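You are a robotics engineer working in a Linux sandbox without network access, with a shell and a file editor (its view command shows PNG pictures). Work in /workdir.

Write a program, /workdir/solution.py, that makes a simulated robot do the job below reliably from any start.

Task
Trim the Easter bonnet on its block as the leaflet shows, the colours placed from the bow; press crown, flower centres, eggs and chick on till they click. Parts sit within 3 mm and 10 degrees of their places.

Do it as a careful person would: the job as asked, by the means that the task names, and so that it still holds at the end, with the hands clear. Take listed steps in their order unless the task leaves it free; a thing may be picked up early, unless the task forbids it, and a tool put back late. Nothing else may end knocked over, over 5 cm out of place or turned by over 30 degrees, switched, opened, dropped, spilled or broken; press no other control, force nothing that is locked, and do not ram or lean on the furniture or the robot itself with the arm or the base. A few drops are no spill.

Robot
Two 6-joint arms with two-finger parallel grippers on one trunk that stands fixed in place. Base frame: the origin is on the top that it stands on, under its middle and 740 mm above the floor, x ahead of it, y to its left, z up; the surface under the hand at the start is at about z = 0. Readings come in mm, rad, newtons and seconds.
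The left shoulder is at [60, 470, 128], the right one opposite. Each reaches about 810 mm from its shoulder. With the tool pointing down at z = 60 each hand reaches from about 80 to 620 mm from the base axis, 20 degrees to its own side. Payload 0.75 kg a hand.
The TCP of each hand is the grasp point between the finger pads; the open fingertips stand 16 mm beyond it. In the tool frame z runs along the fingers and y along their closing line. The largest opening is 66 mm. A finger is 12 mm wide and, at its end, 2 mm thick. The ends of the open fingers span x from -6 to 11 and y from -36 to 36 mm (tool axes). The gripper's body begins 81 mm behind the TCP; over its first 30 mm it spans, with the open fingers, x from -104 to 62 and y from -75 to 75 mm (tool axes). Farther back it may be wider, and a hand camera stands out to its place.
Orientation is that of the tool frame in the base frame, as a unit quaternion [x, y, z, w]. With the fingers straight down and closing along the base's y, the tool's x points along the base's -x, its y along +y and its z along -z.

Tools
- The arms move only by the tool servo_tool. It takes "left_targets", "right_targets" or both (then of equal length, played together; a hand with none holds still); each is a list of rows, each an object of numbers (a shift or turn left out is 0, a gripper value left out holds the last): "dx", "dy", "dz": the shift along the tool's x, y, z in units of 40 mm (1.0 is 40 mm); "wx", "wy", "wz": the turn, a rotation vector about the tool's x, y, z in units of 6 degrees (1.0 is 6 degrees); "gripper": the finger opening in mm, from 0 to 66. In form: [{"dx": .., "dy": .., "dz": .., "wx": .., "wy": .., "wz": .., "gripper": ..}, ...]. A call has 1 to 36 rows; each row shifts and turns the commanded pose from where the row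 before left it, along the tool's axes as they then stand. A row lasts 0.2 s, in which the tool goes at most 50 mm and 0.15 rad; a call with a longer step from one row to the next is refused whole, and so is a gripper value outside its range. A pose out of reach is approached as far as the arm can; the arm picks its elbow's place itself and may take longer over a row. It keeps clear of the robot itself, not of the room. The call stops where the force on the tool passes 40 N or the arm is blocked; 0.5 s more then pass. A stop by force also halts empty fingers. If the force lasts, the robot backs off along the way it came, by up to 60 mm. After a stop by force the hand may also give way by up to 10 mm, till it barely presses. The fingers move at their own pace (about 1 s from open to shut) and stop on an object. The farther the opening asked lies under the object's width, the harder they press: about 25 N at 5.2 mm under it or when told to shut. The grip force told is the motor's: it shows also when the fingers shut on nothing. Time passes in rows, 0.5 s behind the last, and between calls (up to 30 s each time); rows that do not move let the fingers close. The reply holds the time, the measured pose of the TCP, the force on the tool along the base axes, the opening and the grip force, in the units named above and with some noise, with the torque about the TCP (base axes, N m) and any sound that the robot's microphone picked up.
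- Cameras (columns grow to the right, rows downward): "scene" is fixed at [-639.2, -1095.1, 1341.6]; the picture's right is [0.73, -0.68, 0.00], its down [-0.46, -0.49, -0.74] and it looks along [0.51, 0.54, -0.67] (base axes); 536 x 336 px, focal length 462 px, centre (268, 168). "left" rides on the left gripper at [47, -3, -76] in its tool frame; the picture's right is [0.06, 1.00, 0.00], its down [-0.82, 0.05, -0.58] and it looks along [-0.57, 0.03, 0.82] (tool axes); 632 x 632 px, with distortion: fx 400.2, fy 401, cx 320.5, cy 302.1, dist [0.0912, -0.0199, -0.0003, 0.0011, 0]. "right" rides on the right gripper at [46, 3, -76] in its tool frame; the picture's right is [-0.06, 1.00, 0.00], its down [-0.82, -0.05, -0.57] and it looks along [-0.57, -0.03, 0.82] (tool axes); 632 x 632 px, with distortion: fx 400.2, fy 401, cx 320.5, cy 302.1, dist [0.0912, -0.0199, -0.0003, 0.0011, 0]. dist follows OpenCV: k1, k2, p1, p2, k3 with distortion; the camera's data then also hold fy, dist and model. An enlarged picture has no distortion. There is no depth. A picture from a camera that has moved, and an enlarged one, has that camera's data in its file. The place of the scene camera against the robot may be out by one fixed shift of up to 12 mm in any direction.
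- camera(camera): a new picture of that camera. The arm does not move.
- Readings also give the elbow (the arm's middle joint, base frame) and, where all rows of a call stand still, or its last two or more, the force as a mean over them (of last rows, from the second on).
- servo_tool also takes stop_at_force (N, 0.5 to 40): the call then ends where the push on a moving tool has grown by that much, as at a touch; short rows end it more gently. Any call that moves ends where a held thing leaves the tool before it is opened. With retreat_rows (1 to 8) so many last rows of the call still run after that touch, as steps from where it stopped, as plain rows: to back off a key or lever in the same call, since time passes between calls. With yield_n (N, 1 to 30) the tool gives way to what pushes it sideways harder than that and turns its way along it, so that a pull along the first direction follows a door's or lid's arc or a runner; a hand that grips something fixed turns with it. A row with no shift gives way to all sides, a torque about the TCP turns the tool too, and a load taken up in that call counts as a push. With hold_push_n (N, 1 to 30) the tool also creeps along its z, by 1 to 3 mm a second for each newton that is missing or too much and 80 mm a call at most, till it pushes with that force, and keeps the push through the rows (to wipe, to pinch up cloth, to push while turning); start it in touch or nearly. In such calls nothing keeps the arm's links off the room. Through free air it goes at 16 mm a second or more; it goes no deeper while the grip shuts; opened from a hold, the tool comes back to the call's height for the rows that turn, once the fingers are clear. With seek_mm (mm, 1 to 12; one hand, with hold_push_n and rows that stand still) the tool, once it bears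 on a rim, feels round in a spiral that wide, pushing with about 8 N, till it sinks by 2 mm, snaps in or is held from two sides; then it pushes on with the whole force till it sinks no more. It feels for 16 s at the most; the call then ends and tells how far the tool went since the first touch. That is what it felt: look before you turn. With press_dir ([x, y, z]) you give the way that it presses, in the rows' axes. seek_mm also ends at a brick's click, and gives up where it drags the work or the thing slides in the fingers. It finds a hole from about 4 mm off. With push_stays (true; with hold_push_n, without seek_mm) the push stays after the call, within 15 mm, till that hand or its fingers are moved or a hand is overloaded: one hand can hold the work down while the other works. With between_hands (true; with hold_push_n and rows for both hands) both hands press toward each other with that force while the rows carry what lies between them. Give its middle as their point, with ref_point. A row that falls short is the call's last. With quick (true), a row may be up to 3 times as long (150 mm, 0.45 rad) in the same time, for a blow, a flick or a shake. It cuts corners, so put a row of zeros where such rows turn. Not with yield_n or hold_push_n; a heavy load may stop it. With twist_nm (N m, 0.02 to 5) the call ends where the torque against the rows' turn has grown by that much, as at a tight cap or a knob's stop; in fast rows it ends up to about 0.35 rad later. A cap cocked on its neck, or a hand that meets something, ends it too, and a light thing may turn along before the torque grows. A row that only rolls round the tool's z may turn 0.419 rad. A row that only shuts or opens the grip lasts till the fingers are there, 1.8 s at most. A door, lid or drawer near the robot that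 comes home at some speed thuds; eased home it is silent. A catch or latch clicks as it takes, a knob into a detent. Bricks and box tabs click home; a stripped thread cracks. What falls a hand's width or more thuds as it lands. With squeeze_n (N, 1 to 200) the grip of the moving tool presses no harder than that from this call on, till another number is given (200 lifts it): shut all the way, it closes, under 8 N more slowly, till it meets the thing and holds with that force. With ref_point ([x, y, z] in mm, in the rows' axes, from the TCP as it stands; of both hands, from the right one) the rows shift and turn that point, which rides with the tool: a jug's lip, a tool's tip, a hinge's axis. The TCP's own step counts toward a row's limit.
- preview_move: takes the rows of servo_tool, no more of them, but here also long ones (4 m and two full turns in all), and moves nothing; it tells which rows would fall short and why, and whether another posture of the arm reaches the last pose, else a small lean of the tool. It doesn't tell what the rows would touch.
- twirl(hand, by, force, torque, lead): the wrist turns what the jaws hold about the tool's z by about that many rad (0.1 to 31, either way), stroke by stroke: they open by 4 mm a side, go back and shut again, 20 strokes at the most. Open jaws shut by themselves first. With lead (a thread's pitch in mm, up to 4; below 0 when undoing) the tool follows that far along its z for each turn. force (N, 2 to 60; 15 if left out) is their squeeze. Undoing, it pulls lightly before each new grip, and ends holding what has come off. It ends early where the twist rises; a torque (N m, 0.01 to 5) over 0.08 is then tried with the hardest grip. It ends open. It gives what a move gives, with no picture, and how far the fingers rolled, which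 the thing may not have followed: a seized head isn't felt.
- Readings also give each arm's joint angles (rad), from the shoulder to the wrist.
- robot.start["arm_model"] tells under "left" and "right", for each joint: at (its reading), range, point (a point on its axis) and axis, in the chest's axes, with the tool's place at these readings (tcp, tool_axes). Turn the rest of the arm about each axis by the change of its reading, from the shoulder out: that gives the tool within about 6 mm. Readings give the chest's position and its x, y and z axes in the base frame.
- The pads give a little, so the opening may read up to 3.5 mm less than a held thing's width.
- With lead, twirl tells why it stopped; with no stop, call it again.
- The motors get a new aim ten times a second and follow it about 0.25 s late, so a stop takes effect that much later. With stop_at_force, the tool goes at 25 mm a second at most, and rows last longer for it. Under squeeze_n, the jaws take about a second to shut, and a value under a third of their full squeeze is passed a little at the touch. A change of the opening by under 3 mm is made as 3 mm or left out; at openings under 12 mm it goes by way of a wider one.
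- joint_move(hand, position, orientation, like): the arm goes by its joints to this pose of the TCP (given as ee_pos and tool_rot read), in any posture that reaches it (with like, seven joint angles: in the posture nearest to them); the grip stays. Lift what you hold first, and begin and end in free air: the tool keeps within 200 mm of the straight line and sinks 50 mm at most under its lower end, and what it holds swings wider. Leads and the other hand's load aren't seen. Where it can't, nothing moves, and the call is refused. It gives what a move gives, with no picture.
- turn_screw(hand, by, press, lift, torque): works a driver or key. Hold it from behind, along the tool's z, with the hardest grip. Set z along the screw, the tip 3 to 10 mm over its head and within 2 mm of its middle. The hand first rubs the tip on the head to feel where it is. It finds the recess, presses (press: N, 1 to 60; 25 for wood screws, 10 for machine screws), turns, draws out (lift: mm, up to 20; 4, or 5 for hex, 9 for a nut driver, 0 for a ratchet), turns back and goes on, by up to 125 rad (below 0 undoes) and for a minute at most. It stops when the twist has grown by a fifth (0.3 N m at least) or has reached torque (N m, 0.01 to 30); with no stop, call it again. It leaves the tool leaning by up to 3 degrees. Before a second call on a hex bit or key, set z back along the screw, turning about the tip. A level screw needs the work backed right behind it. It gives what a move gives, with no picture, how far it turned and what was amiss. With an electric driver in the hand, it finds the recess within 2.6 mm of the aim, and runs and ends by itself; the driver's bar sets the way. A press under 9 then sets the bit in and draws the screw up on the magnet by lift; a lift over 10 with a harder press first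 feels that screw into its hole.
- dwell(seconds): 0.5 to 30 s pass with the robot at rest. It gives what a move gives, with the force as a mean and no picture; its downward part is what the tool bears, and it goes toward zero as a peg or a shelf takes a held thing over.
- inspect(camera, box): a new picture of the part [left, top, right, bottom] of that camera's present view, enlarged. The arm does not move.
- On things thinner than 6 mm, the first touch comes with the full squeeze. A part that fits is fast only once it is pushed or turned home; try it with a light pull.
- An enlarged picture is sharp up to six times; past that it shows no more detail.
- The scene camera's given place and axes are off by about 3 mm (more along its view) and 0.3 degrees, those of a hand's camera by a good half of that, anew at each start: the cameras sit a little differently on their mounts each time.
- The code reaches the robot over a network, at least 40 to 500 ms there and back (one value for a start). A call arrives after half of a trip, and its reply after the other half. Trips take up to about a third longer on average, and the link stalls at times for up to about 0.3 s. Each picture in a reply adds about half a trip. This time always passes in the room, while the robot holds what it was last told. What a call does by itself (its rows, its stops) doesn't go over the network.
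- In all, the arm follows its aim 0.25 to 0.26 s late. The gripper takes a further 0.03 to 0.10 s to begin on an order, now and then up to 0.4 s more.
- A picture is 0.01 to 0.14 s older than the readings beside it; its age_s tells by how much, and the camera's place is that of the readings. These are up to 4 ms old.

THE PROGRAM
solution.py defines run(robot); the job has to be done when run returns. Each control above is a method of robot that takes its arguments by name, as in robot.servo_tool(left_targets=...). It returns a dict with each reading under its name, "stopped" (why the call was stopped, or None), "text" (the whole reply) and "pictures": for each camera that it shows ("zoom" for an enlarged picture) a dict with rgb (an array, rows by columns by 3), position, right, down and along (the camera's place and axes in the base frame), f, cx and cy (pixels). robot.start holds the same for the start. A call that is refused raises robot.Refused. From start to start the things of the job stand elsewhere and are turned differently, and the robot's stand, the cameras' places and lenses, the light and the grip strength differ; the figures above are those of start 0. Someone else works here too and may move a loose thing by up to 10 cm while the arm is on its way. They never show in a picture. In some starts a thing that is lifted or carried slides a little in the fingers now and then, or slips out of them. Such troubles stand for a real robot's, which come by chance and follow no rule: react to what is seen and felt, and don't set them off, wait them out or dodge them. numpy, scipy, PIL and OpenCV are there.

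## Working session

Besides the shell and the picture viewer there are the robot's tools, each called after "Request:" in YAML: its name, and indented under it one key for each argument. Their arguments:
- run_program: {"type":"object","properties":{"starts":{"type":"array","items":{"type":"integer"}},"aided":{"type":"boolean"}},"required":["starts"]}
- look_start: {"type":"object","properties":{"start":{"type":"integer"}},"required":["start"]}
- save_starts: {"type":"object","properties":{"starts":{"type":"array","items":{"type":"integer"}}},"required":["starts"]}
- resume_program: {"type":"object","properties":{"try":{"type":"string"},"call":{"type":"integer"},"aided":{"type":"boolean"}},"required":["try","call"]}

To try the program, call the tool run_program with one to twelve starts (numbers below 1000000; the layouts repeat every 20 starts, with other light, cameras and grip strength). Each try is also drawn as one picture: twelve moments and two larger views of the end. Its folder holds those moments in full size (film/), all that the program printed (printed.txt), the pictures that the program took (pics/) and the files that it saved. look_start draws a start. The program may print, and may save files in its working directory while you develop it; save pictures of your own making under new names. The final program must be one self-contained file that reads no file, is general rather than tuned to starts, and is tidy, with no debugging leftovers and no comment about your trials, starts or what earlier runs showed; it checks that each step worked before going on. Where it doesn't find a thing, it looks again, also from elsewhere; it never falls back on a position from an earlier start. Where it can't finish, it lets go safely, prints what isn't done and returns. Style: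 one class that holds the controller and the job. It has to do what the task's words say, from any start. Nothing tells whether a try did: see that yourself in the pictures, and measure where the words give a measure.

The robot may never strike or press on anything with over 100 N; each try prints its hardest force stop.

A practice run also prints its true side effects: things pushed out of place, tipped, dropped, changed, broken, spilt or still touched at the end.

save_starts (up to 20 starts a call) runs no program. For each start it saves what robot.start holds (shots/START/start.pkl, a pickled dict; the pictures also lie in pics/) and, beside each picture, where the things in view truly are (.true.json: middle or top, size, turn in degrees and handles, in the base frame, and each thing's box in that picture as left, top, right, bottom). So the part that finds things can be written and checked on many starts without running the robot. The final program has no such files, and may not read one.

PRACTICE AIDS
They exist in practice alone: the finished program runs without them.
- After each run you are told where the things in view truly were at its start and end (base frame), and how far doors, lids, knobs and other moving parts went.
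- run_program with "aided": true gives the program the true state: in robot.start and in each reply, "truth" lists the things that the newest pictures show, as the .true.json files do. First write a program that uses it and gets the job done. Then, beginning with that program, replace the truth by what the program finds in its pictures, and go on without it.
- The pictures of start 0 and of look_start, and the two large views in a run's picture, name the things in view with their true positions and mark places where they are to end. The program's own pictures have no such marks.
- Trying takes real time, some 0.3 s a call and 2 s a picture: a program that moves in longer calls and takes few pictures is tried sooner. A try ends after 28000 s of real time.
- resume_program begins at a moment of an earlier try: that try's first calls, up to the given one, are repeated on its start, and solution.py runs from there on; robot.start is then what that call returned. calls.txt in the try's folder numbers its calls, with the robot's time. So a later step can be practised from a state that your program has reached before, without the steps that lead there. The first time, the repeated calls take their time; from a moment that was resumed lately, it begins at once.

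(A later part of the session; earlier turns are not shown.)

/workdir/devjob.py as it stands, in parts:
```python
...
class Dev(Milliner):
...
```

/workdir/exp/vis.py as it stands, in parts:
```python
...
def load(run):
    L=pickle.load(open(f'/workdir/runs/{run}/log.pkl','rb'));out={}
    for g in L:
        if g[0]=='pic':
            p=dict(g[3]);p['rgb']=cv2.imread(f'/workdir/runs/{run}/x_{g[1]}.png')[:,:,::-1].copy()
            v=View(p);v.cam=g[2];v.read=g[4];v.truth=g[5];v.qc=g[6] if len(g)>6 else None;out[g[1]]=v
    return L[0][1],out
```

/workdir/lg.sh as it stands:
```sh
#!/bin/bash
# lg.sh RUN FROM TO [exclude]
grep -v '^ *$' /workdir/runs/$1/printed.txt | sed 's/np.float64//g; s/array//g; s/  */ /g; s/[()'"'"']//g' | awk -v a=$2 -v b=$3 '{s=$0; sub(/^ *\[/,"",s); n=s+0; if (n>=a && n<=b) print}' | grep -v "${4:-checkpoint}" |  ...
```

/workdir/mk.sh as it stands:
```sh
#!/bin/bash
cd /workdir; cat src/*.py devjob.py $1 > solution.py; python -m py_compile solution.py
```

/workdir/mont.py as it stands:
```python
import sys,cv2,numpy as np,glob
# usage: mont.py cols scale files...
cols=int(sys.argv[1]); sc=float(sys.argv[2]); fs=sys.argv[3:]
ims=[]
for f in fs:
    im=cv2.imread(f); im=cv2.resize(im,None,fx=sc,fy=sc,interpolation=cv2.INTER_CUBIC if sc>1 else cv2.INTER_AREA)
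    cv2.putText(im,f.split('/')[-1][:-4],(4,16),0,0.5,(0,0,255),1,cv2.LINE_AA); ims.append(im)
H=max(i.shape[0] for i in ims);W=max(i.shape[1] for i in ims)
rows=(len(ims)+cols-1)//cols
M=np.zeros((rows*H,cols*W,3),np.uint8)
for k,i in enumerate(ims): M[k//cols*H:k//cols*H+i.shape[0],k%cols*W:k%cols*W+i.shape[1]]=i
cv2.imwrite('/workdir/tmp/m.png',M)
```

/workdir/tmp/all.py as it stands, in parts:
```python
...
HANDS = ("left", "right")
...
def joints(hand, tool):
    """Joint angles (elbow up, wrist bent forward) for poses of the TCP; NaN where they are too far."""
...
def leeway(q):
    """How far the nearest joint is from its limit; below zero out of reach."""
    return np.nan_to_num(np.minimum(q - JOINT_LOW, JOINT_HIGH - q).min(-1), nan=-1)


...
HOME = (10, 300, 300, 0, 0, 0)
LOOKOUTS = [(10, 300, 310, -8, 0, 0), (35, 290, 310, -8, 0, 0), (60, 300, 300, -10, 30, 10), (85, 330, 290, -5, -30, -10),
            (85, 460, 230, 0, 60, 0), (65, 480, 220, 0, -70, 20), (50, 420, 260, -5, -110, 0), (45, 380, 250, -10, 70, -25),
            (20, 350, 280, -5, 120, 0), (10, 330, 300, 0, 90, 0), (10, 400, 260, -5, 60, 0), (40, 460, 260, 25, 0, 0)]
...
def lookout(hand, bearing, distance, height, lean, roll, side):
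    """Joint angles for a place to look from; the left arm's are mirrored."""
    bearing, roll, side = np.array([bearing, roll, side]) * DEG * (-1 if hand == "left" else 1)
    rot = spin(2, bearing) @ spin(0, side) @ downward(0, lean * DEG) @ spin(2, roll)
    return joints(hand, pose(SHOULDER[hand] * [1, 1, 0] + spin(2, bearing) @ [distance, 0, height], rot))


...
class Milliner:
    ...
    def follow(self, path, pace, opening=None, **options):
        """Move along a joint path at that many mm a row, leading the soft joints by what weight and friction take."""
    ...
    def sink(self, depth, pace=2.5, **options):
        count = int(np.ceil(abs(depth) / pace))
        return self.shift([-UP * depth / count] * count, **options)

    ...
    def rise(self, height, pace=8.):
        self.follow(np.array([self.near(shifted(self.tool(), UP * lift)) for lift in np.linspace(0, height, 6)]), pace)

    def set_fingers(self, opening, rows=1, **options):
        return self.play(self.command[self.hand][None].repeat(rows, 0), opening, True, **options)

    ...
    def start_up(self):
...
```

```bash
cd /workdir && R=runs/050_start3; python mont.py 4 0.6 $R/d_363.jpg $R/d_368.jpg $R/d_370.jpg $R/d_378.jpg $R/d_397.jpg $R/d_427.jpg $R/d_453.jpg $R/d_475.jpg 2>&1 | tail -1; python - <<'EOF'
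import pickle,numpy as np
for n in (354,363,378,386,427,439,461,477,499):
    d=pickle.load(open(f'/workdir/runs/050_start3/v_{n}.pkl','rb'))
    print(n,[(x['name'],np.round(x['centre'],1).tolist(),x['size'],x['tilt']) for x in d['truth'] if 'lilac' in x['name'] and 'band' not in x['name']])
EOF
```

```text
354 [('large lilac flower', [352.0, -190.0, 9.0], [51.0, 48.0, 17.0], 0)]
363 [('large lilac flower', [354.0, -139.0, 9.0], [51.0, 48.0, 17.0], 180)]
378 [('large lilac flower', [354.0, -139.0, 9.0], [51.0, 48.0, 17.0], 180)]
386 [('large lilac flower', [366.0, -127.0, 9.0], [51.0, 48.0, 17.0], 180)]
427 [('large lilac flower', [385.0, -123.0, 9.0], [51.0, 48.0, 17.0], 180)]
439 [('large lilac flower', [384.0, -123.0, 9.0], [51.0, 48.0, 17.0], 180)]
461 [('large lilac flower', [389.0, -133.0, 9.0], [51.0, 48.0, 17.0], 180)]
477 [('large lilac flower', [389.0, -133.0, 9.0], [51.0, 48.0, 17.0], 180)]
499 [('large lilac flower', [389.0, -133.0, 9.0], [51.0, 48.0, 17.0], 180)]
```

View /workdir/tmp/m.png

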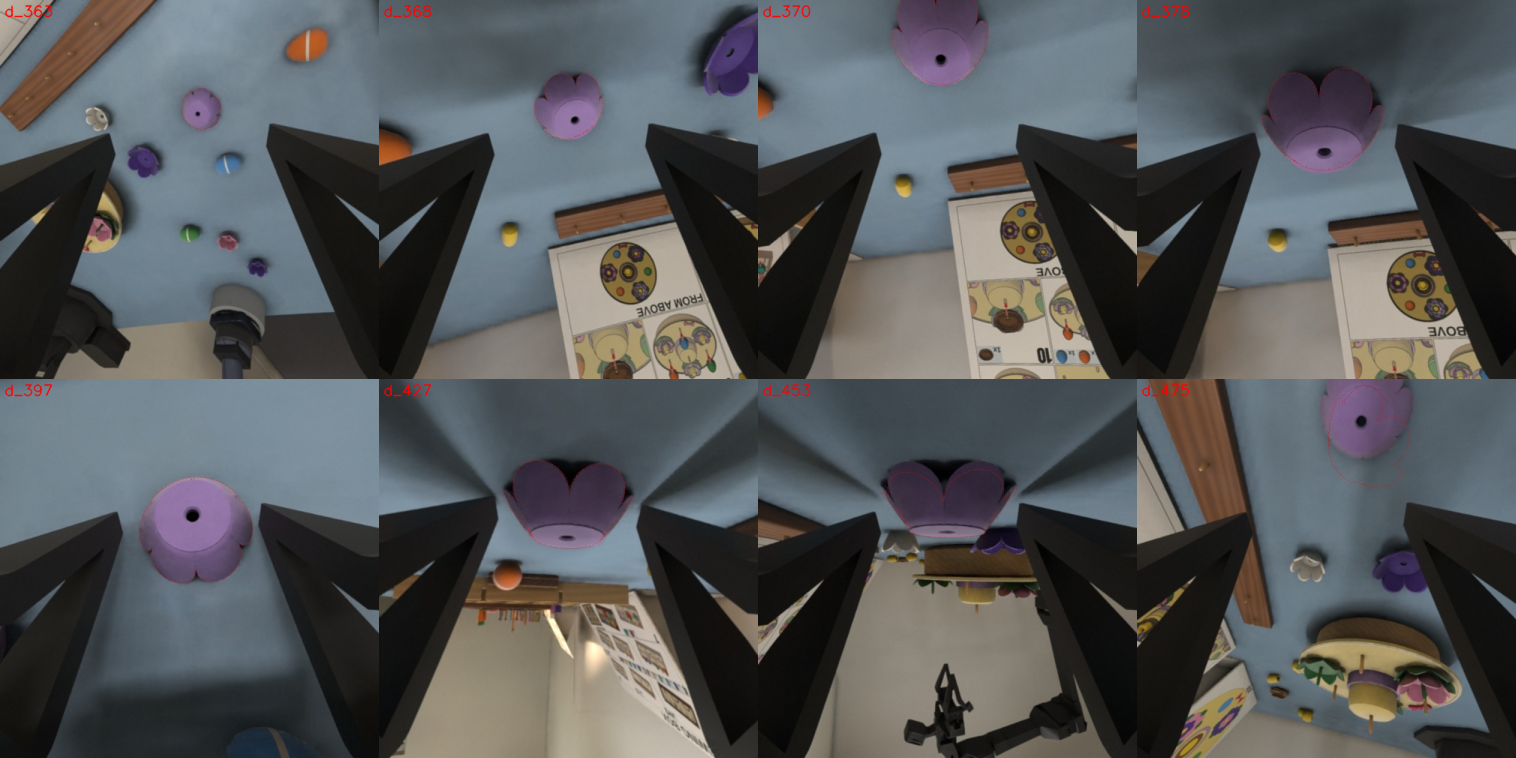

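```bash
cd /workdir && W=170 ./lg.sh 050_start2 896 1085 "checkpoint\|settled\|in_place\|route"
```

```text
[900 2163s l] inspect centre, gold 0.64 0.97 0.61 [537.15 -33.47 8.48] 93 0.09
[900 2163s l] plan [ inf inf 32.34 inf inf]
[900 2163s l] move centre, gold, 320 centre, gold 32.34 right False 23.24 86.0 [537.15 -33.47 8.48] 93.41
[903 2182s r] refit centre 0.73 0.99 [-1.89 -0.06 -1.06 -0.24 0.07 1.26] 0.98 93
[910 2198s r] refit centre 0.61 0.98 [-0.07 -0.22 -0.91 -0.44 -0.09 0.69] 0.99 93
[916 2206s r] refit centre 0.79 0.98 [ 1.43 0.26 -1.21 -1.22 0.18 -1.92] 0.99 92
[917 2209s r] gripped centre 1.13 25.5 22.0 [1.96 0.71 1.96]
[919 2211s r] hold 0.64 0.99 [-2.14 0.41 -1.11 -0.03 -3.09 4.45] 25.5
[919 2211s r] plan [ inf inf 20.6 inf inf]
[922 2225s r] hold 0.87 0.97 [-0.39 0.45 0.2 -0.23 -0.56 0.64] 25.5
[925 2232s r] put -0.66 [ 1.85 1.28 -0.47 1.26 -0.5 -0.25]
[933 2254s r] inspect centre, gold 0.88 0.99 0.85 [157.66 61.8 5.04] 88 -2.94
[933 2254s r] plan [ inf 13.29]
[933 2254s r] move centre, gold, 320 centre, gold 13.29 right False 41.0 0.0 [157.66 61.8 5.04] 87.98
[936 2274s r] refit centre 0.81 0.98 [-0.07 -0.16 0.97 -0.63 -0.37 -0.36] 0.99 87
[940 2281s r] refit centre 0.84 0.98 [-0. -0.03 0.25 -0.34 -0.15 0.02] 0.99 87
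[943 2286s r] refit centre 0.84 0.96 [-0.16 -0.31 -0.01 -0.28 -0.15 0.23] 0.99 87
[944 2288s r] gripped centre -0.53 15.2 21.8 [ 1.43 1.53 -0.71]
[946 2290s r] hold 0.78 0.98 [ 0.04 -0.66 0.3 0.39 -0.55 -2.83] 15.2
[946 2290s r] plan [ inf 10.37]
[950 2314s r] hold 0.77 0.97 [-0.3 0.04 0.59 0.03 -0.86 0.32] 15.2
[953 2320s r] put -1.23 [ 1.76 1.37 -1.3 0.49 -0.9 -0.54]
[956 2326s r] move centre, gold, 320 centre, gold 1.57 left True 0.0 0.34 [171.76 -13.54 12. ] 0.0
[960 2344s l] refit centre 0.95 0.95 [ 1.56 0.86 0.04 0.29 -0.44 -0.29] 0.98 1
[970 2368s l] refit centre 0.96 0.96 [-0.06 -0.11 -0.36 0.03 0.02 0.37] 0.99 1
[974 2374s l] refit centre 0.94 0.96 [ 0.16 -0. 0.07 0.02 0.09 0.15] 0.99 0
[975 2376s l] gripped centre -1.41 15.2 22.2 [ 1. -0.83 -0.07]
[977 2379s l] hold 0.94 0.96 [ 0.72 0.02 0.13 0.42 0.26 -0.15] 15.2
[979 2384s l] hold 0.94 0.99 [-0.01 -0.02 0.02 0.07 0.04 -0.11] 15.2
[979 2384s l] bonnet 0.83 15.0 [-0.02 -1.29 -0.05 0.52 -0.07 -0.71] 40.45
[982 2389s l] hold 0.94 0.97 [ 0.04 -0.01 -0.06 0.06 0.05 -0.24] 15.2
[982 2389s l] bonnet 0.9 46.0 [-0.2 -0.03 0.28 -0.19 0.02 -6.03] 40.73
[982 2389s l] below small, pink 0.86
[990 2405s l] hold 0.92 0.97 [-0.03 0.01 -0.06 0.01 -0.17 0.03] 15.2
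[990 2405s l] entered [ 0.63 -0.27 2.86 -1.82 -1.51 -0.21] [0.5, -0.5, 6.2]
[991 2407s l] lowered 6.4 [ 0.61 0.19 6.4 -2.28 -1.9 -0.35] [-2.7, 5.3, 20.5]
[993 2410s l] press [-0.45 -0.59 -0.76] [-2.5, 4.2, 20.0]
[994 2411s l] press [ 0.02 -1.63 -2.16] [-2.4, 2.8, 20.1]
[995 2412s l] press [ 0.07 -2.85 -3.4 ] [-1.7, 3.7, 21.3]
[996 2414s l] press [ 0.02 -3.97 -4.64] [-1.7, 2.0, 25.3]
[997 2415s l] press [ 0.39 -4.29 -5.55] [-4.6, 3.3, 26.3]
[998 2416s l] press [ 0.18 -4.09 -6.95] [-3.9, 4.1, 29.0]
[999 2417s l] press [ 0.62 -4.41 -8.18] [-4.5, 5.6, 28.6]
[1000 2418s l] press [ 0.5 -5.03 -8.79] [-5.7, 7.6, 31.6]
[1001 2420s l] press [ 0.56 -5.43 -9.82] [-6.1, 8.6, 35.9]
[1009 2440s l] inspect centre, gold 0.76 0.89 0.65 [291.54 105.23 67.53] 66 57.2
[1009 2440s l] move centre, gold, 320 centre, gold 11.19 left True 46.0 0.06 [291.54 105.23 67.53] 66.18
[1011 2449s l] refit centre 0.94 0.9 [-0.23 0.35 0.95 0.23 0.92 0.1 ] 0.98 65
[1018 2465s l] refit centre 0.94 0.92 [-0.26 0.48 -0.21 0.11 0.41 -0.22] 0.99 65
[1021 2469s l] refit centre 0.94 0.92 [ 1.04 2.42 -0.15 0.98 1.78 6.39] 0.99 63
[1022 2476s l] gripped centre 0.7 14.4 22.1 [ 2.34 -1.83 7.68]
[1024 2478s l] searched
[1024 2478s l] hold 0.11 0.96 [ 2.54 0.61 -3.1 -0.16 -20.19 -0.09] 0.0
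[1024 2478s l] MISHAP the part isnt in the fingers as it was centre, gold [281.97 106.23 123.95] @ check_hold:1473 < pick:1705 < fetch:1877 < trim:1927
[1029 2491s l] sweep centre, gold centre, 0.41, [295., 125., 69.], 157
[1033 2504s l] inspect centre, gold 0.41 0.65 0.25 [293.42 122.85 56.06] 18 42.78
[1036 2514s l] sweep centre, gold centre, 0.79, [327., 6., 63.], 21
[1041 2533s l] inspect centre, gold 0.61 0.83 0.5 [324.47 6.27 64.14] 1 52.01
[1041 2533s l] move centre, gold, 320 centre, gold 2.35 left True 0.73 0.06 [324.47 6.27 64.14] 1.23
[1043 2543s l] refit centre 0.88 0.95 [-0.81 0.11 0.49 -0.12 -0.06 0.19] 0.36 1
[1047 2551s l] refit centre 0.91 0.9 [-0.39 0.28 0.41 0.32 0.17 0.08] 0.38 1
[1051 2556s l] refit centre 0.8 0.85 [ 0.19 -0.04 -0.31 -0.12 -0.22 -0.1 ] 0.39 1
[1052 2558s l] gripped centre 0.11 15.2 22.0 [-0.24 0.78 4.18]
[1054 2561s l] hold 0.87 0.94 [-0.94 0.18 0.15 -0.38 -1.55 -0.09] 15.2
[1056 2565s l] hold 0.83 0.94 [-0.01 -0. 0.05 -0.01 -0.03 0.38] 15.2
[1056 2565s l] bonnet 0.1 5.0 [-4.79 -1.53 -1.44 -0.02 -0.03 -2.28] 39.28
[1059 2570s l] hold 0.92 0.95 [-0.1 0.08 0.1 -0.19 -0.15 0.08] 15.2
[1059 2570s l] bonnet 0.04 8.0 [-1.96 -1.56 -0.61 0.06 0.05 -5.43] 40.11
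[1061 2577s l] searched
[1061 2577s l] hold 0.7 0.97 [ -7.99 -0.54 -8.74 0.7 -36.78 0.14] 14.8
 [1066] TEXT [stopped in row 5 left hand: the force on the tool passed its limit at 40 N the readings are from after the stop; the commanded pose is now the measured one]
[1066 2594s l] MISHAP stopped in row 5 left hand: the force on the tool passed its limit at 40 N the readings are from after the stop; the commanded pose is now the measu
[1069 2599s l] searched
[1069 2599s l] hold 0.84 0.96 [ 3.07 -1.58 2.64 1.66 10.73 6.2 ] 15.5
[1071 2604s l] hold 0.7 0.97 [-0.49 -0.08 -0.38 0.12 -0.62 0.39] 15.5
 [1078] TEXT [stopped in row 8 left hand: the force on the tool passed its limit at 43 N the readings are from after the stop; the commanded pose is now the measured one]
[1078 2622s l] MISHAP stopped in row 8 left hand: the force on the tool passed its limit at 43 N the readings are from after the stop; the commanded pose is now the measu
[1081 2627s l] searched
[1081 2627s l] hold 0.73 0.96 [ 2.73 0.4 0.49 -1.4 17.07 -1.17] 15.5
[1083 2630s l] hold 0.68 0.95 [ 1.19 0.02 0.2 -0.44 2.62 -1.02] 15.5
```

```bash
cd /workdir && R=runs/050_start2; python mont.py 4 0.6 $R/d_979.jpg $R/d_982.jpg $R/d_990.jpg $R/d_1009.jpg $R/d_1021.jpg $R/d_1029.jpg $R/d_1051.jpg $R/d_1056.jpg 2>&1 | tail -1; python - <<'EOF'
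import pickle,numpy as np
for n in (977,979,990,1009,1021,1024,1029,1041,1051,1054,1056,1061):
    d=pickle.load(open(f'/workdir/runs/050_start2/v_{n}.pkl','rb'))
    print(n,[(x['name'][:12],np.round(x['centre'],1).tolist(),x['yaw'],x['tilt']) for x in d['truth'] if 'centre' in x['name'] or 'brim' in x['name'] or 'block' in x['name']])
EOF
```

```text
977 [('wooden hat b', [339.0, 68.0, 34.0], -103.0, 0), ('bonnet brim', [340.0, 69.0, 53.0], -89.0, 0), ('flower centr', [329.0, 3.0, 65.0], 158.0, 0)]
979 [('wooden hat b', [339.0, 68.0, 34.0], -103.0, 0), ('bonnet brim', [340.0, 69.0, 53.0], -89.0, 0), ('flower centr', [329.0, 3.0, 65.0], 158.0, 0)]
990 [('wooden hat b', [339.0, 68.0, 34.0], -103.0, 0), ('bonnet brim', [339.0, 68.0, 53.0], -89.0, 0), ('flower centr', [329.0, 3.0, 65.0], 159.0, 0)]
1009 [('wooden hat b', [339.0, 68.0, 34.0], -103.0, 0), ('bonnet brim', [339.0, 67.0, 53.0], -89.0, 0), ('flower centr', [329.0, 2.0, 65.0], 158.0, 0)]
1021 [('wooden hat b', [339.0, 68.0, 34.0], -103.0, 0), ('bonnet brim', [339.0, 67.0, 53.0], -89.0, 0), ('flower centr', [329.0, 2.0, 65.0], 158.0, 0)]
1024 [('wooden hat b', [339.0, 68.0, 34.0], -103.0, 0), ('bonnet brim', [339.0, 67.0, 53.0], -89.0, 0), ('flower centr', [329.0, 2.0, 65.0], 158.0, 0)]
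1029 [('wooden hat b', [339.0, 68.0, 34.0], -103.0, 0), ('bonnet brim', [339.0, 67.0, 53.0], -89.0, 0), ('flower centr', [329.0, 2.0, 65.0], 158.0, 0)]
1041 [('wooden hat b', [339.0, 68.0, 34.0], -103.0, 0), ('bonnet brim', [339.0, 67.0, 53.0], -89.0, 0), ('flower centr', [329.0, 2.0, 65.0], 158.0, 0)]
1051 [('wooden hat b', [339.0, 68.0, 34.0], -103.0, 0), ('bonnet brim', [339.0, 67.0, 53.0], -89.0, 0), ('flower centr', [329.0, 2.0, 65.0], 158.0, 0)]
1054 [('wooden hat b', [339.0, 68.0, 34.0], -103.0, 0), ('bonnet brim', [340.0, 67.0, 93.0], -89.0, 1), ('flower centr', [329.0, 2.0, 106.0], 158.0, 1)]
1056 [('wooden hat b', [339.0, 68.0, 34.0], -103.0, 0), ('bonnet brim', [328.0, 172.0, 96.0], -85.0, 0), ('flower centr', [322.0, 107.0, 109.0], 162.0, 0)]
1061 [('wooden hat b', [339.0, 68.0, 34.0], -103.0, 0), ('bonnet brim', [218.0, 73.0, 47.0], -141.0, 7), ('flower centr', [159.0, 42.0, 52.0], 106.0, 7)]
```

View /workdir/tmp/m.png

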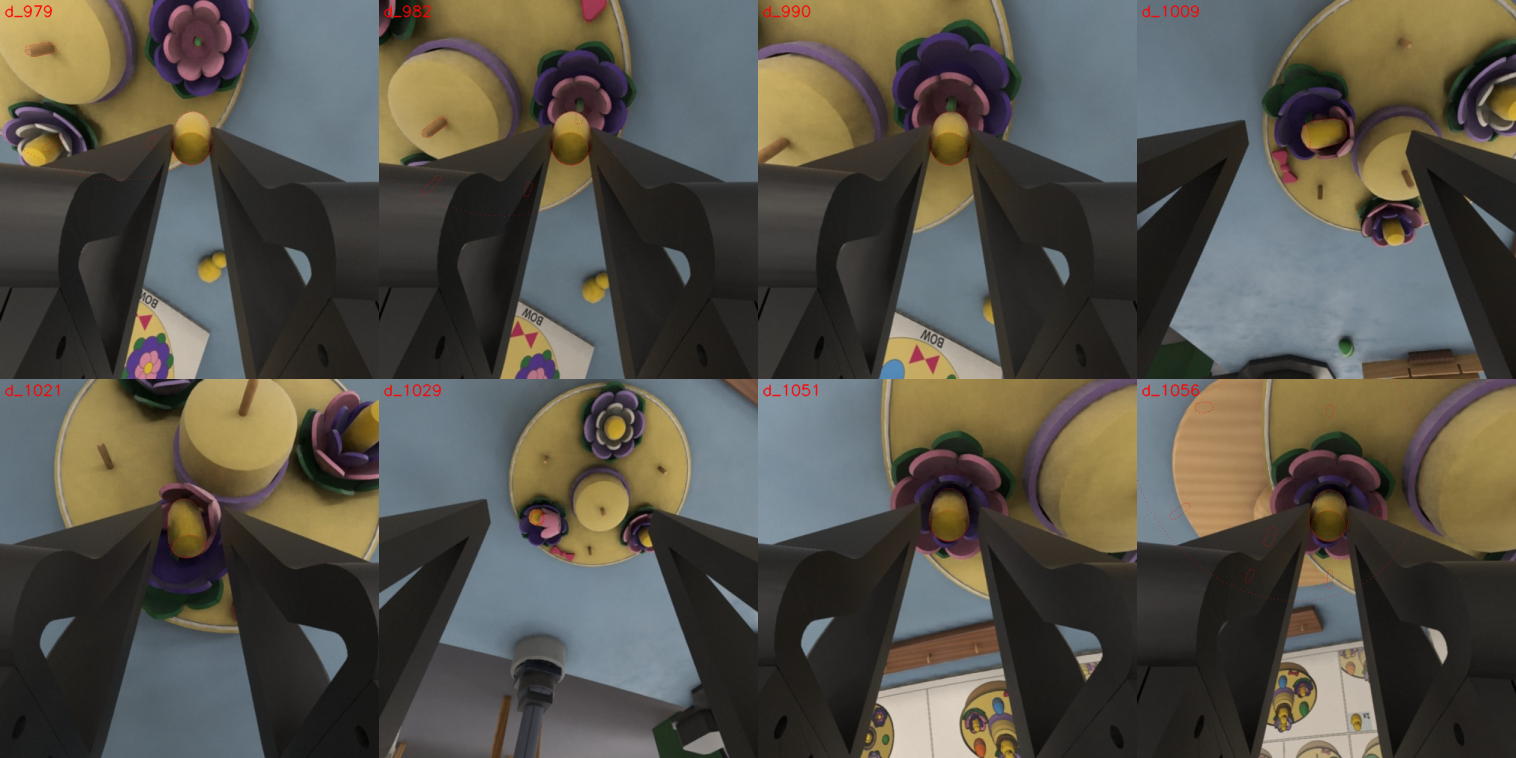

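```bash
cd /workdir && W=140 ./lg.sh 050_start4 677 1041 "checkpoint\|in_place\|route\|plan \|hold\|settled\|refit"
```

```text
[684 1716s r] inspect centre, gold 0.88 0.98 0.86 [526.09 -97.09 6.98] 88 -0.97
[684 1716s r] move centre, gold, 320 centre, gold 33.84 right False 12.19 86.0 [526.09 -97.09 6.98] 87.87
[697 1760s r] inspect centre, gold 0.93 0.99 0.92 [525.96 -97.32 7.13] 88 -0.81
[697 1760s r] move centre, gold, 320 centre, gold 33.74 right False 12.24 86.0 [525.96 -97.32 7.13] 87.57
[706 1799s r] inspect centre, gold 0.8 0.99 0.79 [526.21 -96.92 6.55] 89 -1.47
[706 1799s r] move centre, gold, 320 centre, gold 38.75 right False 46.01 86.0 [526.21 -96.92 6.55] 88.68
[716 1822s r] gripped centre -0.06 25.2 33.4 [0.16 1.24 0.32]
[725 1856s r] put -2.45 [ 0.17 1.19 -2.64 1. -0.3 0.39]
[732 1874s r] inspect centre, gold 0.86 0.97 0.83 [155.42 1.35 6.25] 87 -1.68
[732 1874s r] move centre, gold, 320 centre, gold 13.4 left False 41.0 0.0 [155.42 1.35 6.25] 86.83
[743 1908s l] gripped centre -0.01 14.7 33.2 [-0.7 -0.89 0.85]
[752 1932s l] put 0.85 [ 2.52 -2.17 0.87 -0.99 -0.76 -0.38]
[755 1938s l] move centre, gold, 320 centre, gold 1.28 left True 0.0 0.15 [292.97 207.6 12. ] 0.0
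[766 1961s l] gripped centre -0.04 14.7 32.6 [ 0.35 -0.54 -0.11]
[770 1967s l] bonnet 0.93 42.0 [-0.12 -1.18 0.28 0.05 0.12 -0.76] 40.6
[773 1972s l] bonnet 0.97 84.0 [-0.08 -0.05 0.3 -0.06 0.09 0.01] 40.9
[773 1972s l] below small, pink 1.0
[779 1983s l] searched
[779 1983s l] entered [ 4.05 8.73 7.03 33.73 -18.42 1.31] [0.8, -1.3, 2.8]
[786 2004s l] put 3.45 [ 1.93 -3.58 3.63 -1.29 -0.94 -0.69]
[794 2028s l] inspect centre, gold 0.84 0.98 0.82 [429.21 269.61 6.68] 87 -1.27
[794 2028s l] move centre, gold, 320 centre, gold 12.08 left False 41.0 0.0 [429.21 269.61 6.68] 87.16
[809 2071s l] gripped centre -0.05 14.7 32.6 [ 1.15 -1.81 1.47]
[818 2096s l] put 0.58 [ 2.56 -3.16 0.55 -0.84 -0.68 -0.39]
[821 2102s l] move centre, gold, 320 centre, gold 1.18 left True 0.0 0.11 [472.92 341.98 12. ] 0.0
[833 2130s l] gripped centre -0.1 14.7 33.3 [ 3.44 -2.71 0.96]
[837 2140s l] bonnet 0.9 45.0 [ 0.27 0.95 -0.92 0.14 -0.14 -0.02] 39.98
[840 2145s l] bonnet 0.96 97.0 [ 0.07 -0.09 0.08 0.11 0.07 -0.19] 40.06
[840 2145s l] below small, pink 1.0
[851 2168s l] searched
[851 2168s l] entered [ 0.25 -2.9 -0.67 -4.63 -0.55 -0.88] [0.2, 0.0, 2.0]
[853 2172s l] lowered 1.07 [-0.36 -0.51 1.07 -4.81 -0.68 -0.94] [0.9, -0.2, 12.6]
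[855 2175s l] press [-0.03 -0.1 -0.11] [-0.8, 0.6, 14.6]
 [856] TEXT [heard: snap] [heard]
[856 2176s l] press [-0.34 0.57 -0.98] [-2.1, 2.4, 17.2]
[859 2187s l] DONE centre, gold, 320
[864 2207s r] inspect egg, blue 0.8 0.89 0.72 [ 298.27 -344.37 10.47] 98 -1.74
[864 2207s r] move egg, blue, 20 egg, blue 14.01 right False 46.0 0.0 [ 298.27 -344.37 10.47] 98.06
[877 2242s r] gripped egg -0.51 18.5 5.1 [ 0.72 -0.51 -1.2 ]
[885 2267s r] put -2.24 [-1.68 0.63 -2.14 0.98 -0.56 0.26]
[888 2274s r] move egg, blue, 20 egg, blue 1.56 right True 0.0 0.18 [ 393.72 -163.89 17. ] 0.0
[900 2304s r] inspect egg, blue 0.54 0.82 0.41 [ 391.79 -165.24 8.6 ] 170 -8.07
[900 2304s r] move egg, blue, 20 egg, blue 24.82 right False 34.16 100.0 [ 391.79 -165.24 8.6 ] 169.79
[911 2332s r] gripped egg 0.39 19.9 4.3 [0.42 1.49 0.66]
[913 2334s r] searched
[918 2354s r] put -2.42 [ 0.57 0.12 -2.37 1.17 -0.33 -0.03]
[925 2370s r] inspect egg, blue 0.88 0.9 0.79 [222.3 -94.1 10.18] 98 -2.03
[925 2370s r] move egg, blue, 20 egg, blue 21.13 right False 0.0 100.0 [222.3 -94.1 10.18] 97.55
[937 2402s r] gripped egg 0.64 19.6 3.2 [-0.12 0.3 0.42]
[939 2405s r] searched
[945 2424s r] put -0.31 [-0.85 0.98 -0.23 1.28 0.25 0.25]
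[953 2446s r] inspect egg, blue 0.78 0.91 0.71 [ 217.46 -103.58 9.75] 97 -2.46
[953 2446s r] move egg, blue, 20 egg, blue 13.77 right False 41.0 0.0 [ 217.46 -103.58 9.75] 97.49
[965 2478s r] gripped egg 0.52 19.9 3.6 [-0.86 0.73 0.79]
[973 2506s r] put -2.16 [ 1.02 -0.67 -2.08 0.61 -0.5 0.04]
[976 2512s r] move egg, blue, 20 egg, blue 1.66 right True 0.0 0.18 [ 396.34 -134.94 17. ] 0.0
[994 2559s r] gripped egg -0.37 19.2 11.4 [-0.55 1.07 -0.51]
[998 2568s r] bonnet 0.89 49.0 [-0.85 -0.92 -0.18 -0.08 -0.09 0.01] 39.88
[1001 2572s r] bonnet 0.93 129.0 [ 0.11 -0.26 -0.06 0.03 -0.11 0.2 ] 39.82
[1010 2592s r] entered [-1.74 3.48 4.53 2.88 3.2 1.5 ] [0.6, 1.2, 4.9]
[1013 2602s r] bonnet 0.95 61.0 [-0.09 -0.41 -0.04 -0.08 0.15 -0.25] 39.78
[1016 2606s r] bonnet 0.98 167.0 [-0. 0.16 0.06 -0.01 -0.11 -0.18] 39.84
[1028 2630s r] entered [ 0.3 0.61 0.22 1.12 -0.29 -0.56] [1.2, 2.7, 2.6]
[1031 2634s r] lowered -1.14 [ 0.44 0.09 -1.14 1.54 -0.52 -0.6 ] [2.3, 3.5, 5.0]
[1033 2637s r] press [ 0. 0.01 -0.38] [1.6, 2.3, 8.6]
[1034 2638s r] press [ 0.19 0.3 -1.18] [-0.5, -2.2, 8.7]
[1035 2639s r] press [ 0.48 0.59 -2.08] [2.5, 2.3, 13.1]
[1036 2641s r] press [ 1.06 1.1 -2.56] [1.9, 2.2, 14.1]
[1037 2642s r] press [ 1.06 1.3 -2.97] [-0.9, -4.7, 13.5]
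 [1038] TEXT [heard: snap] [heard]
[1038 2643s r] press [ 0.65 1.29 -3.68] [0.2, -2.9, 17.5]
[1041 2650s r] DONE egg, blue, 20
```

```bash
cd /workdir && cat runs/050_start*/printed.txt | grep " settled " | awk '{print $5}' | sort | uniq -c | tr '\n' ' '; echo; for s in 0 2 3 4 7 8 12 15 18; do echo -n "$s: "; grep "gripped" runs/050_start$s/printed.txt | sed 's/[][]/ /g' | awk '{printf "%s%.0f ", $3, $NF-$6}'; echo; done; W=140 ./lg.sh 050_start15 1433 1700 "checkpoint\|route\|plan \|hold\|settled\|refit"
```

```text
    102 0     128 1      90 2      53 3      33 4      25 5      35 6 
0: r0 l-0 l0 l-0 r-0 r0 r6 r4 r5 r6 r7 r7 l0 
2: l-0 l-0 l-1 r1 l0 l0 r-0 l-2 r-0 r-1 r-1 l-3 l-0 r0 r0 l0 l4 l5 l2 r-0 r0 r-0 r1 l2 r1 r-0 l1 l7 l4 
3: l0 l0 l-0 l0 l0 l0 r-0 l-0 r-0 r0 r15 r11 l0 r11 
4: l-0 l-1 l-0 r0 r-1 l-0 r-0 r-1 l-1 r-0 r-0 r-1 r0 r-0 r-0 r0 r-0 l-0 r0 l1 l-0 l2 l1 r-1 r0 r-0 r0 r-0 r-0 r-0 r-1 r-1 r-1 l-1 l-1 l0 l2 l1 
7: l-1 l-1 l-0 
8: l-0 l0 l-1 l-0 l-0 l1 l-3 l-1 r-0 l-2 l-0 l1 r0 l4 l6 l7 l6 l5 l6 l4 l4 l6 l5 l6 l7 l5 
12: l-0 l-0 l-0 l-0 l1 l0 r0 r-1 r-0 l0 l0 r0 
15: l-1 l1 l1 l1 r0 r0 l0 r0 r0 r-0 l0 r0 l-0 r-0 r-0 r-0 l1 r0 l1 r-1 r-0 r1 r-2 l0 r0 r0 r-0 l1 r-0 r-0 r0 r1 r0 l0 l0 l1 l1 l1 l3 l2 
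18: l-0 l0 l-0 l0 l-1 r0 l-0 l-0 r0 l0 l-0 l-0 l-0 l0 l1 l-0 r0 l-2 r1 l-1 l-1 l-1 l-0 l2 l2 l1 l-1 l0 l-3 l0 l0 l1 l0 
[1433 3148s l] bonnet 0.89 65.0 [ 0.11 1.13 -0.34 -0.15 0.22 -0.33] 40.3
[1433 3148s l] seat nest 0.88 0.98
[1433 3148s l] in_place nest [-0.23 0.35 0.97 0.71 -0.59 0.23]
[1433 3148s l] DONE nest, brown, None
[1437 3158s l] inspect chick, gold 0.77 0.98 0.74 [389.85 299.75 11.6 ] 96 -1.71
[1437 3158s l] in_place chick [ 31.58 234.21 -67.67 -94.81 10.21 -4.98]
[1437 3158s l] move chick, gold, None chick, gold 13.39 left False 46.0 0.0 [389.85 299.75 11.6 ] 95.8
[1450 3184s l] gripped chick -1.09 21.2 3.6 [ 0.44 0.12 -0.4 ]
[1459 3205s l] put -0.87 [ 1.01 -0.64 -0.82 -0.31 -0.83 -0.38]
[1467 3227s l] inspect chick, gold 0.64 0.94 0.59 [397.02 315.28 19. ] 5 -1.61
[1467 3227s l] face 2 0.72 57.0 0.94
[1467 3227s l] in_place chick [ 40.03 270.13 -81.36 -0.53 0.76 -32.34]
[1467 3227s l] move chick, gold, None chick, gold 1.57 left True 0.71 0.04 [395.33 316.13 19.93] 0.94
[1480 3253s l] gripped chick 0.07 20.6 4.0 [0.96 0.31 0.78]
[1484 3261s l] bonnet 0.95 53.0 [ 0.07 -0.13 -0.09 0.04 -0.04 0.54] 40.2
[1487 3264s l] searched
[1487 3264s l] bonnet 0.97 111.0 [-0.46 -0.12 0.33 0.06 -0.09 -3.07] 40.53
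[1487 3264s l] below nest, brown 1.0
[1498 3285s l] entered [-0.77 -0.45 -0.67 -0.42 0.5 -2.03] [4.9, -7.3, 1.3]
[1498 3285s l] lowered 0 [-0.51 -0.4 4.79 -0.42 0.5 -2.03] [4.9, -7.3, 1.3]
[1506 3305s l] inspect chick, gold 0.64 0.97 0.59 [354.44 47.47 101.57] 15 80.18
[1506 3305s l] face 2 0.66 91.99 2.36
[1508 3310s l] face 3 0.72 93.0 1.17
[1508 3310s l] in_place chick [ 0.2 2.06 2.14 1.04 -0.09 6. ]
[1508 3310s l] move chick, gold, None chick, gold 4.47 left True 0.18 0.14 [354.66 47.24 103.67] 1.17
[1518 3328s l] gripped chick -1.67 22.4 3.5 [-0.21 2.36 -0.56]
[1522 3332s l] bonnet 0.95 81.0 [ 0.29 0.58 -0.27 0.09 0.04 -0.82] 40.26
[1525 3336s l] bonnet 0.92 131.0 [-0.09 0.53 0.2 -0.18 -0.04 -0.43] 40.45
[1525 3336s l] below nest, brown 1.0
[1534 3352s l] entered [ 0.05 0.35 -0.73 0.21 -0.27 0.86] [4.7, -6.8, 2.4]
[1534 3352s l] lowered 0 [-0.08 0.25 4.77 0.21 -0.27 0.86] [4.7, -6.8, 2.4]
[1542 3371s l] inspect chick, gold 0.65 0.97 0.61 [354.39 46.72 102.22] 5 81.55
[1542 3371s l] face 2 0.66 91.0 0.24
[1542 3371s l] in_place chick [ 0.02 -0.28 2.11 -0. 0.34 5.26]
[1542 3371s l] move chick, gold, None chick, gold 4.32 left True 0.0 0.1 [354.8 46.49 103.57] 0.24
[1559 3414s l] gripped chick 1.91 21.8 2.6 [-0.62 -0.28 4.6 ]
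[1563 3419s l] bonnet 0.97 87.0 [ 1.17 -0.15 -0.03 -0.06 0.07 0.12] 40.42
[1566 3422s l] bonnet 0.94 134.0 [-0.16 0.1 -0.13 -0.17 -0.03 -0.31] 40.29
[1566 3422s l] below nest, brown 1.0
[1579 3446s l] entered [ 1.24 -1.52 0.94 -2.36 -4.67 0.82] [4.7, -7.4, 3.1]
[1579 3446s l] lowered 0 [-1.15 -0.4 5.95 -2.36 -4.67 0.82] [4.7, -7.4, 3.1]
[1587 3466s l] inspect chick, gold 0.69 0.96 0.64 [355.59 45.64 99.48] 1 79.33
[1587 3466s l] face 2 0.67 76.92 4.89
[1587 3466s l] in_place chick [-0.65 -0.86 -1.49 2.91 4.11 -8.49]
[1587 3466s l] move chick, gold, None chick, gold 21.33 left True 2.04 0.23 [356.44 44.99 99.73] 4.89
[1597 3492s l] not down 3.56
[1602 3504s l] inspect chick, gold 0.67 0.96 0.64 [355.21 46.92 102.73] 1 82.53
[1602 3504s l] face 2 0.73 74.0 1.2
[1602 3504s l] in_place chick [ -1.12 0.78 2.68 0.85 1.06 -11.47]
[1602 3504s l] move chick, gold, None chick, gold 3.97 left True 0.43 0.23 [354.94 47.42 103.96] 1.2
[1618 3539s l] gripped chick 0.18 22.8 2.1 [0.19 0. 2.55]
[1622 3544s l] bonnet 0.89 47.0 [-0.4 -2.17 0.29 0.35 -0.16 -0.21] 40.58
[1625 3547s l] bonnet 0.91 101.0 [-0.03 0.09 0.01 -0.12 0.07 0.13] 40.59
[1625 3547s l] below nest, brown 1.0
[1633 3561s l] entered [-1.17 0.06 -0.9 0.63 3.19 -1.88] [3.9, -5.5, 2.4]
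[1633 3561s l] lowered 0 [ 0.41 -0.35 4.44 0.63 3.19 -1.88] [3.9, -5.5, 2.4]
[1641 3580s l] inspect chick, gold 0.61 0.96 0.56 [354.5 47.13 100.16] 16 78.74
[1641 3580s l] face 2 0.67 80.05 3.96
[1641 3580s l] in_place chick [ 0.41 2.08 -1.69 1.04 -3.65 -5.42]
```

```bash
cd /workdir && cat > tmp/ent.py <<'EOF'
import sys,glob,re,numpy as np
np.set_printoptions(precision=1,suppress=True,linewidth=200)
tot=0;bad=0
for f in sorted(glob.glob(f'runs/{sys.argv[1]}_start*/printed.txt')):
    L=[l for l in open(f) if l.strip()];kind=''
    for i,l in enumerate(L):
        if ' gripped ' in l: kind=l.split('gripped')[1].split()[0]
        if ' entered ' in l:
            num=lambda s:np.array([float(x) for x in re.findall(r'-?\d+\.?\d*',s)])
            e=num(l.split('entered')[1]);s=[x for x in L[i-4:i] if 'settled' in x]
            tot+=1
            if e[2]>3 or np.hypot(*e[:2])>2.3 or np.hypot(*e[3:5])>6:
                bad+=1;print(f[5:-12],l.split(']')[0],kind,e[:6],e[8],'settled',num(s[-1].split('settled')[1]) if s else '', [x.split(']',1)[1].strip()[:12] for x in L[i+1:i+2]])
print(tot,bad)
EOF
python tmp/ent.py 050; python - <<'EOF'
import pickle,numpy as np,glob
for n in (1467,1484,1498,1506,1508,1522,1534,1542,1563,1579,1587,1602,1622,1633,1641):
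    d=pickle.load(open(f'/workdir/runs/050_start15/v_{n}.pkl','rb'))
    c=[t for t in d['things'] if t.kind in('brim',)][0]
    print(n,[(x['name'][:12],np.round(x['centre'],1).tolist(),x['yaw'],x['tilt']) for x in d['truth'] if 'chick' in x['name'] or 'brim' in x['name']],round(np.degrees(np.arctan2(c.frame[1,0],c.frame[0,0])),1))
EOF
```

```text
050_start15 [256 579s r leaf [ -1.5  -0.8   5.3 -10.7   3.2   0.3] 2.7 settled [6.  0.7 0.6 2.8] ['hold 0.73 0.']
050_start15 [334 737s l leaf [-1.5  0.  -0.1 -5.   8.1 -0.3] 1.7 settled [ 5.  -0.4 -0.3 -0.4] ['hold 0.8 0.9']
050_start15 [398 896s r large [ 0.4  1.   9.6 -1.7 -2.2 -0. ] 11.5 settled [6.  0.5 0.6 0.8] ['hold 0.93 0.']
050_start15 [449 988s r large [ 0.8  0.9 10.   1.1 -1.  -0.3] 11.3 settled [ 4.  -0.1  0.1 -1.9] ['hold 0.93 0.']
050_start15 [461 1006s r large [-0.2  0.   9.4  0.6 -0.8 -0.2] 11.4 settled [2.  0.  0.1 0.6] ['hold 0.92 0.']
050_start15 [576 1221s r small [ -1.3  -2.3   4.5 -35.9   0.4  -1.1] 2.1 settled [ 6.  -0.8  1.1  1.5] ['plan [  inf ']
050_start15 [661 1403s r small [ -1.7  -1.4   1.1 -19.1  -1.   -0.5] 3.5 settled [ 6.  -0.5  1.4  1.1] ['searched']
050_start15 [675 1431s r small [ 2.9  1.8 10.7  1.4 -1.7  0.8] 9.5 settled [ 4.  -0.5 -0.   0.5] ['plan [ inf 9']
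050_start15 [1065 2361s l centre [ 0.6  2.4 -1.4  3.4 -2.5 -0.3] 1.3 settled [0.  0.  0.4 0.7] ['lowered 0.16']
050_start18 [175 490s l leaf [-0.1 -1.9  0.3 -7.   2.9 -0.5] 2.4 settled [ 2.   0.   0.3 -0.2] ['lowered -1.4']
050_start18 [664 1884s l centre [ 2.9 -1.5  0.1 -8.   4.1 -0.3] 9.1 settled [ 1.   0.2 -0.1 -0.5] ['hold 0.91 1.']
050_start18 [676 1916s l centre [  3.   -0.4   1.8  -1.5 -13.3   2.3] 2.3 settled [ 2.  -0.4  0.3  0.2] ['searched']
050_start18 [687 1946s l centre [  0.3  -1.2   4.8 -14.9  -8.2   0.3] 3.3 settled [ 1.  -0.2  0.2 -0.4] ['hold 0.67 0.']
050_start18 [700 1982s l centre [-1.1 -1.2  2.5 -3.8  6.5 -0.2] 5.2 settled [ 2.  -0.2  0.4 -0.1] ["TEXT ['heard"]
050_start18 [759 2156s l egg [-3.  -0.6  3.5 -3.2 -6.6 -0.8] 3.4 settled [ 2.   0.3  0.1 -0.4] ['lowered 2.12']
050_start2 [230 551s l leaf [ -0.9  -3.9   2.9 -45.   22.5  -2. ] 2.2 settled [ 6.   0.8 -0.8  2.2] ['hold 0.28 0.']
050_start4 [286 694s r leaf [-0.8  0.2 -0.8  5.8  1.5  0.1] 2.4 settled [4.  0.  0.5 0.8] ['lowered -3.0']
050_start4 [779 1983s l centre [  4.    8.7   7.   33.7 -18.4   1.3] 2.8 settled [ 1.  -0.2 -0.1  0.3] ['plan [ inf 9']
050_start4 [851 2168s l centre [ 0.2 -2.9 -0.7 -4.6 -0.6 -0.9] 2.0 settled [ 6.  -0.1  0.5 -0.2] ['lowered 1.07']
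050_start4 [1010 2592s r egg [-1.7  3.5  4.5  2.9  3.2  1.5] 4.9 settled [ 4.   0.1 -0.7 -0.4] ['hold 0.7 0.9']
135 20
1467 [('bonnet brim', [354.0, 44.0, 53.0], 180.0, 0), ('felt chick', [397.0, 313.0, 20.0], 146.0, 0)] 89.5
1484 [('bonnet brim', [354.0, 44.0, 53.0], 180.0, 0), ('felt chick', [388.0, 46.0, 135.0], -178.0, 2)] 89.5
1498 [('bonnet brim', [354.0, 44.0, 53.0], 180.0, 0), ('felt chick', [355.0, 43.0, 105.0], -177.0, 2)] 87.0
1506 [('bonnet brim', [355.0, 44.0, 53.0], 180.0, 0), ('felt chick', [354.0, 44.0, 104.0], -177.0, 0)] 87.0
1508 [('bonnet brim', [355.0, 44.0, 53.0], 180.0, 0), ('felt chick', [354.0, 44.0, 104.0], -177.0, 0)] 87.0
1522 [('bonnet brim', [354.0, 44.0, 53.0], -180.0, 0), ('felt chick', [354.0, 8.0, 139.0], 179.0, 1)] 87.0
1534 [('bonnet brim', [354.0, 44.0, 53.0], -180.0, 0), ('felt chick', [354.0, 45.0, 108.0], 179.0, 3)] 85.7
1542 [('bonnet brim', [355.0, 44.0, 53.0], -180.0, 0), ('felt chick', [355.0, 43.0, 104.0], -180.0, 0)] 85.7
1563 [('bonnet brim', [355.0, 44.0, 53.0], -180.0, 0), ('felt chick', [322.0, 46.0, 140.0], 169.0, 1)] 85.7
1579 [('bonnet brim', [355.0, 44.0, 53.0], -180.0, 0), ('felt chick', [353.0, 45.0, 105.0], 167.0, 8)] 85.5
1587 [('bonnet brim', [355.0, 44.0, 53.0], -180.0, 0), ('felt chick', [355.0, 44.0, 104.0], 163.0, 0)] 85.5
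1602 [('bonnet brim', [355.0, 44.0, 53.0], -180.0, 0), ('felt chick', [355.0, 44.0, 104.0], 163.0, 0)] 85.5
1622 [('bonnet brim', [355.0, 42.0, 53.0], -180.0, 0), ('felt chick', [388.0, 43.0, 139.0], 175.0, 2)] 85.5
1633 [('bonnet brim', [355.0, 43.0, 53.0], -180.0, 0), ('felt chick', [356.0, 42.0, 106.0], 175.0, 4)] 85.4
1641 [('bonnet brim', [355.0, 44.0, 53.0], -180.0, 0), ('felt chick', [355.0, 44.0, 104.0], 172.0, 0)] 85.4
```

```bash
cd /workdir && cat > exp/sag.py <<'EOF'
def run(robot):
    m=Dev(robot);m.start_up();rng=np.random.default_rng(1);L=[]
    for m.hand in HANDS:
        places=[*LOOKOUTS]+[(rng.uniform(15,80),rng.uniform(260,520),rng.uniform(170,240),rng.uniform(-10,25),rng.uniform(-90,90),0) for _ in range(10)]
        for k,place in enumerate([*places,HOME]):
            goal=lookout(m.hand,*place)
            if leeway(goal)<0.05: continue
            def log(tag,q0,goal): L.append((m.hand,tag,q0,goal,joints(m.hand,m.command[m.hand]),m.q[m.hand].copy()))
            q0=m.q[m.hand].copy();m.follow(np.linspace(q0,goal,20),26);log('go',q0,goal)
            if k>=12 and place!=HOME:
                for tag,f in (('down',lambda:m.sink(15)),('relax',m.relax),('wait',lambda:m.set_fingers(66,12)),('rise',lambda:m.rise(30))):
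                    q0=m.q[m.hand].copy();f();log(tag,q0,q0)
    pickle.dump(L,open('sag.pkl','wb'));print(' '*3100)
EOF
./mk.sh exp/sag.py
```

```text
(no output)
```

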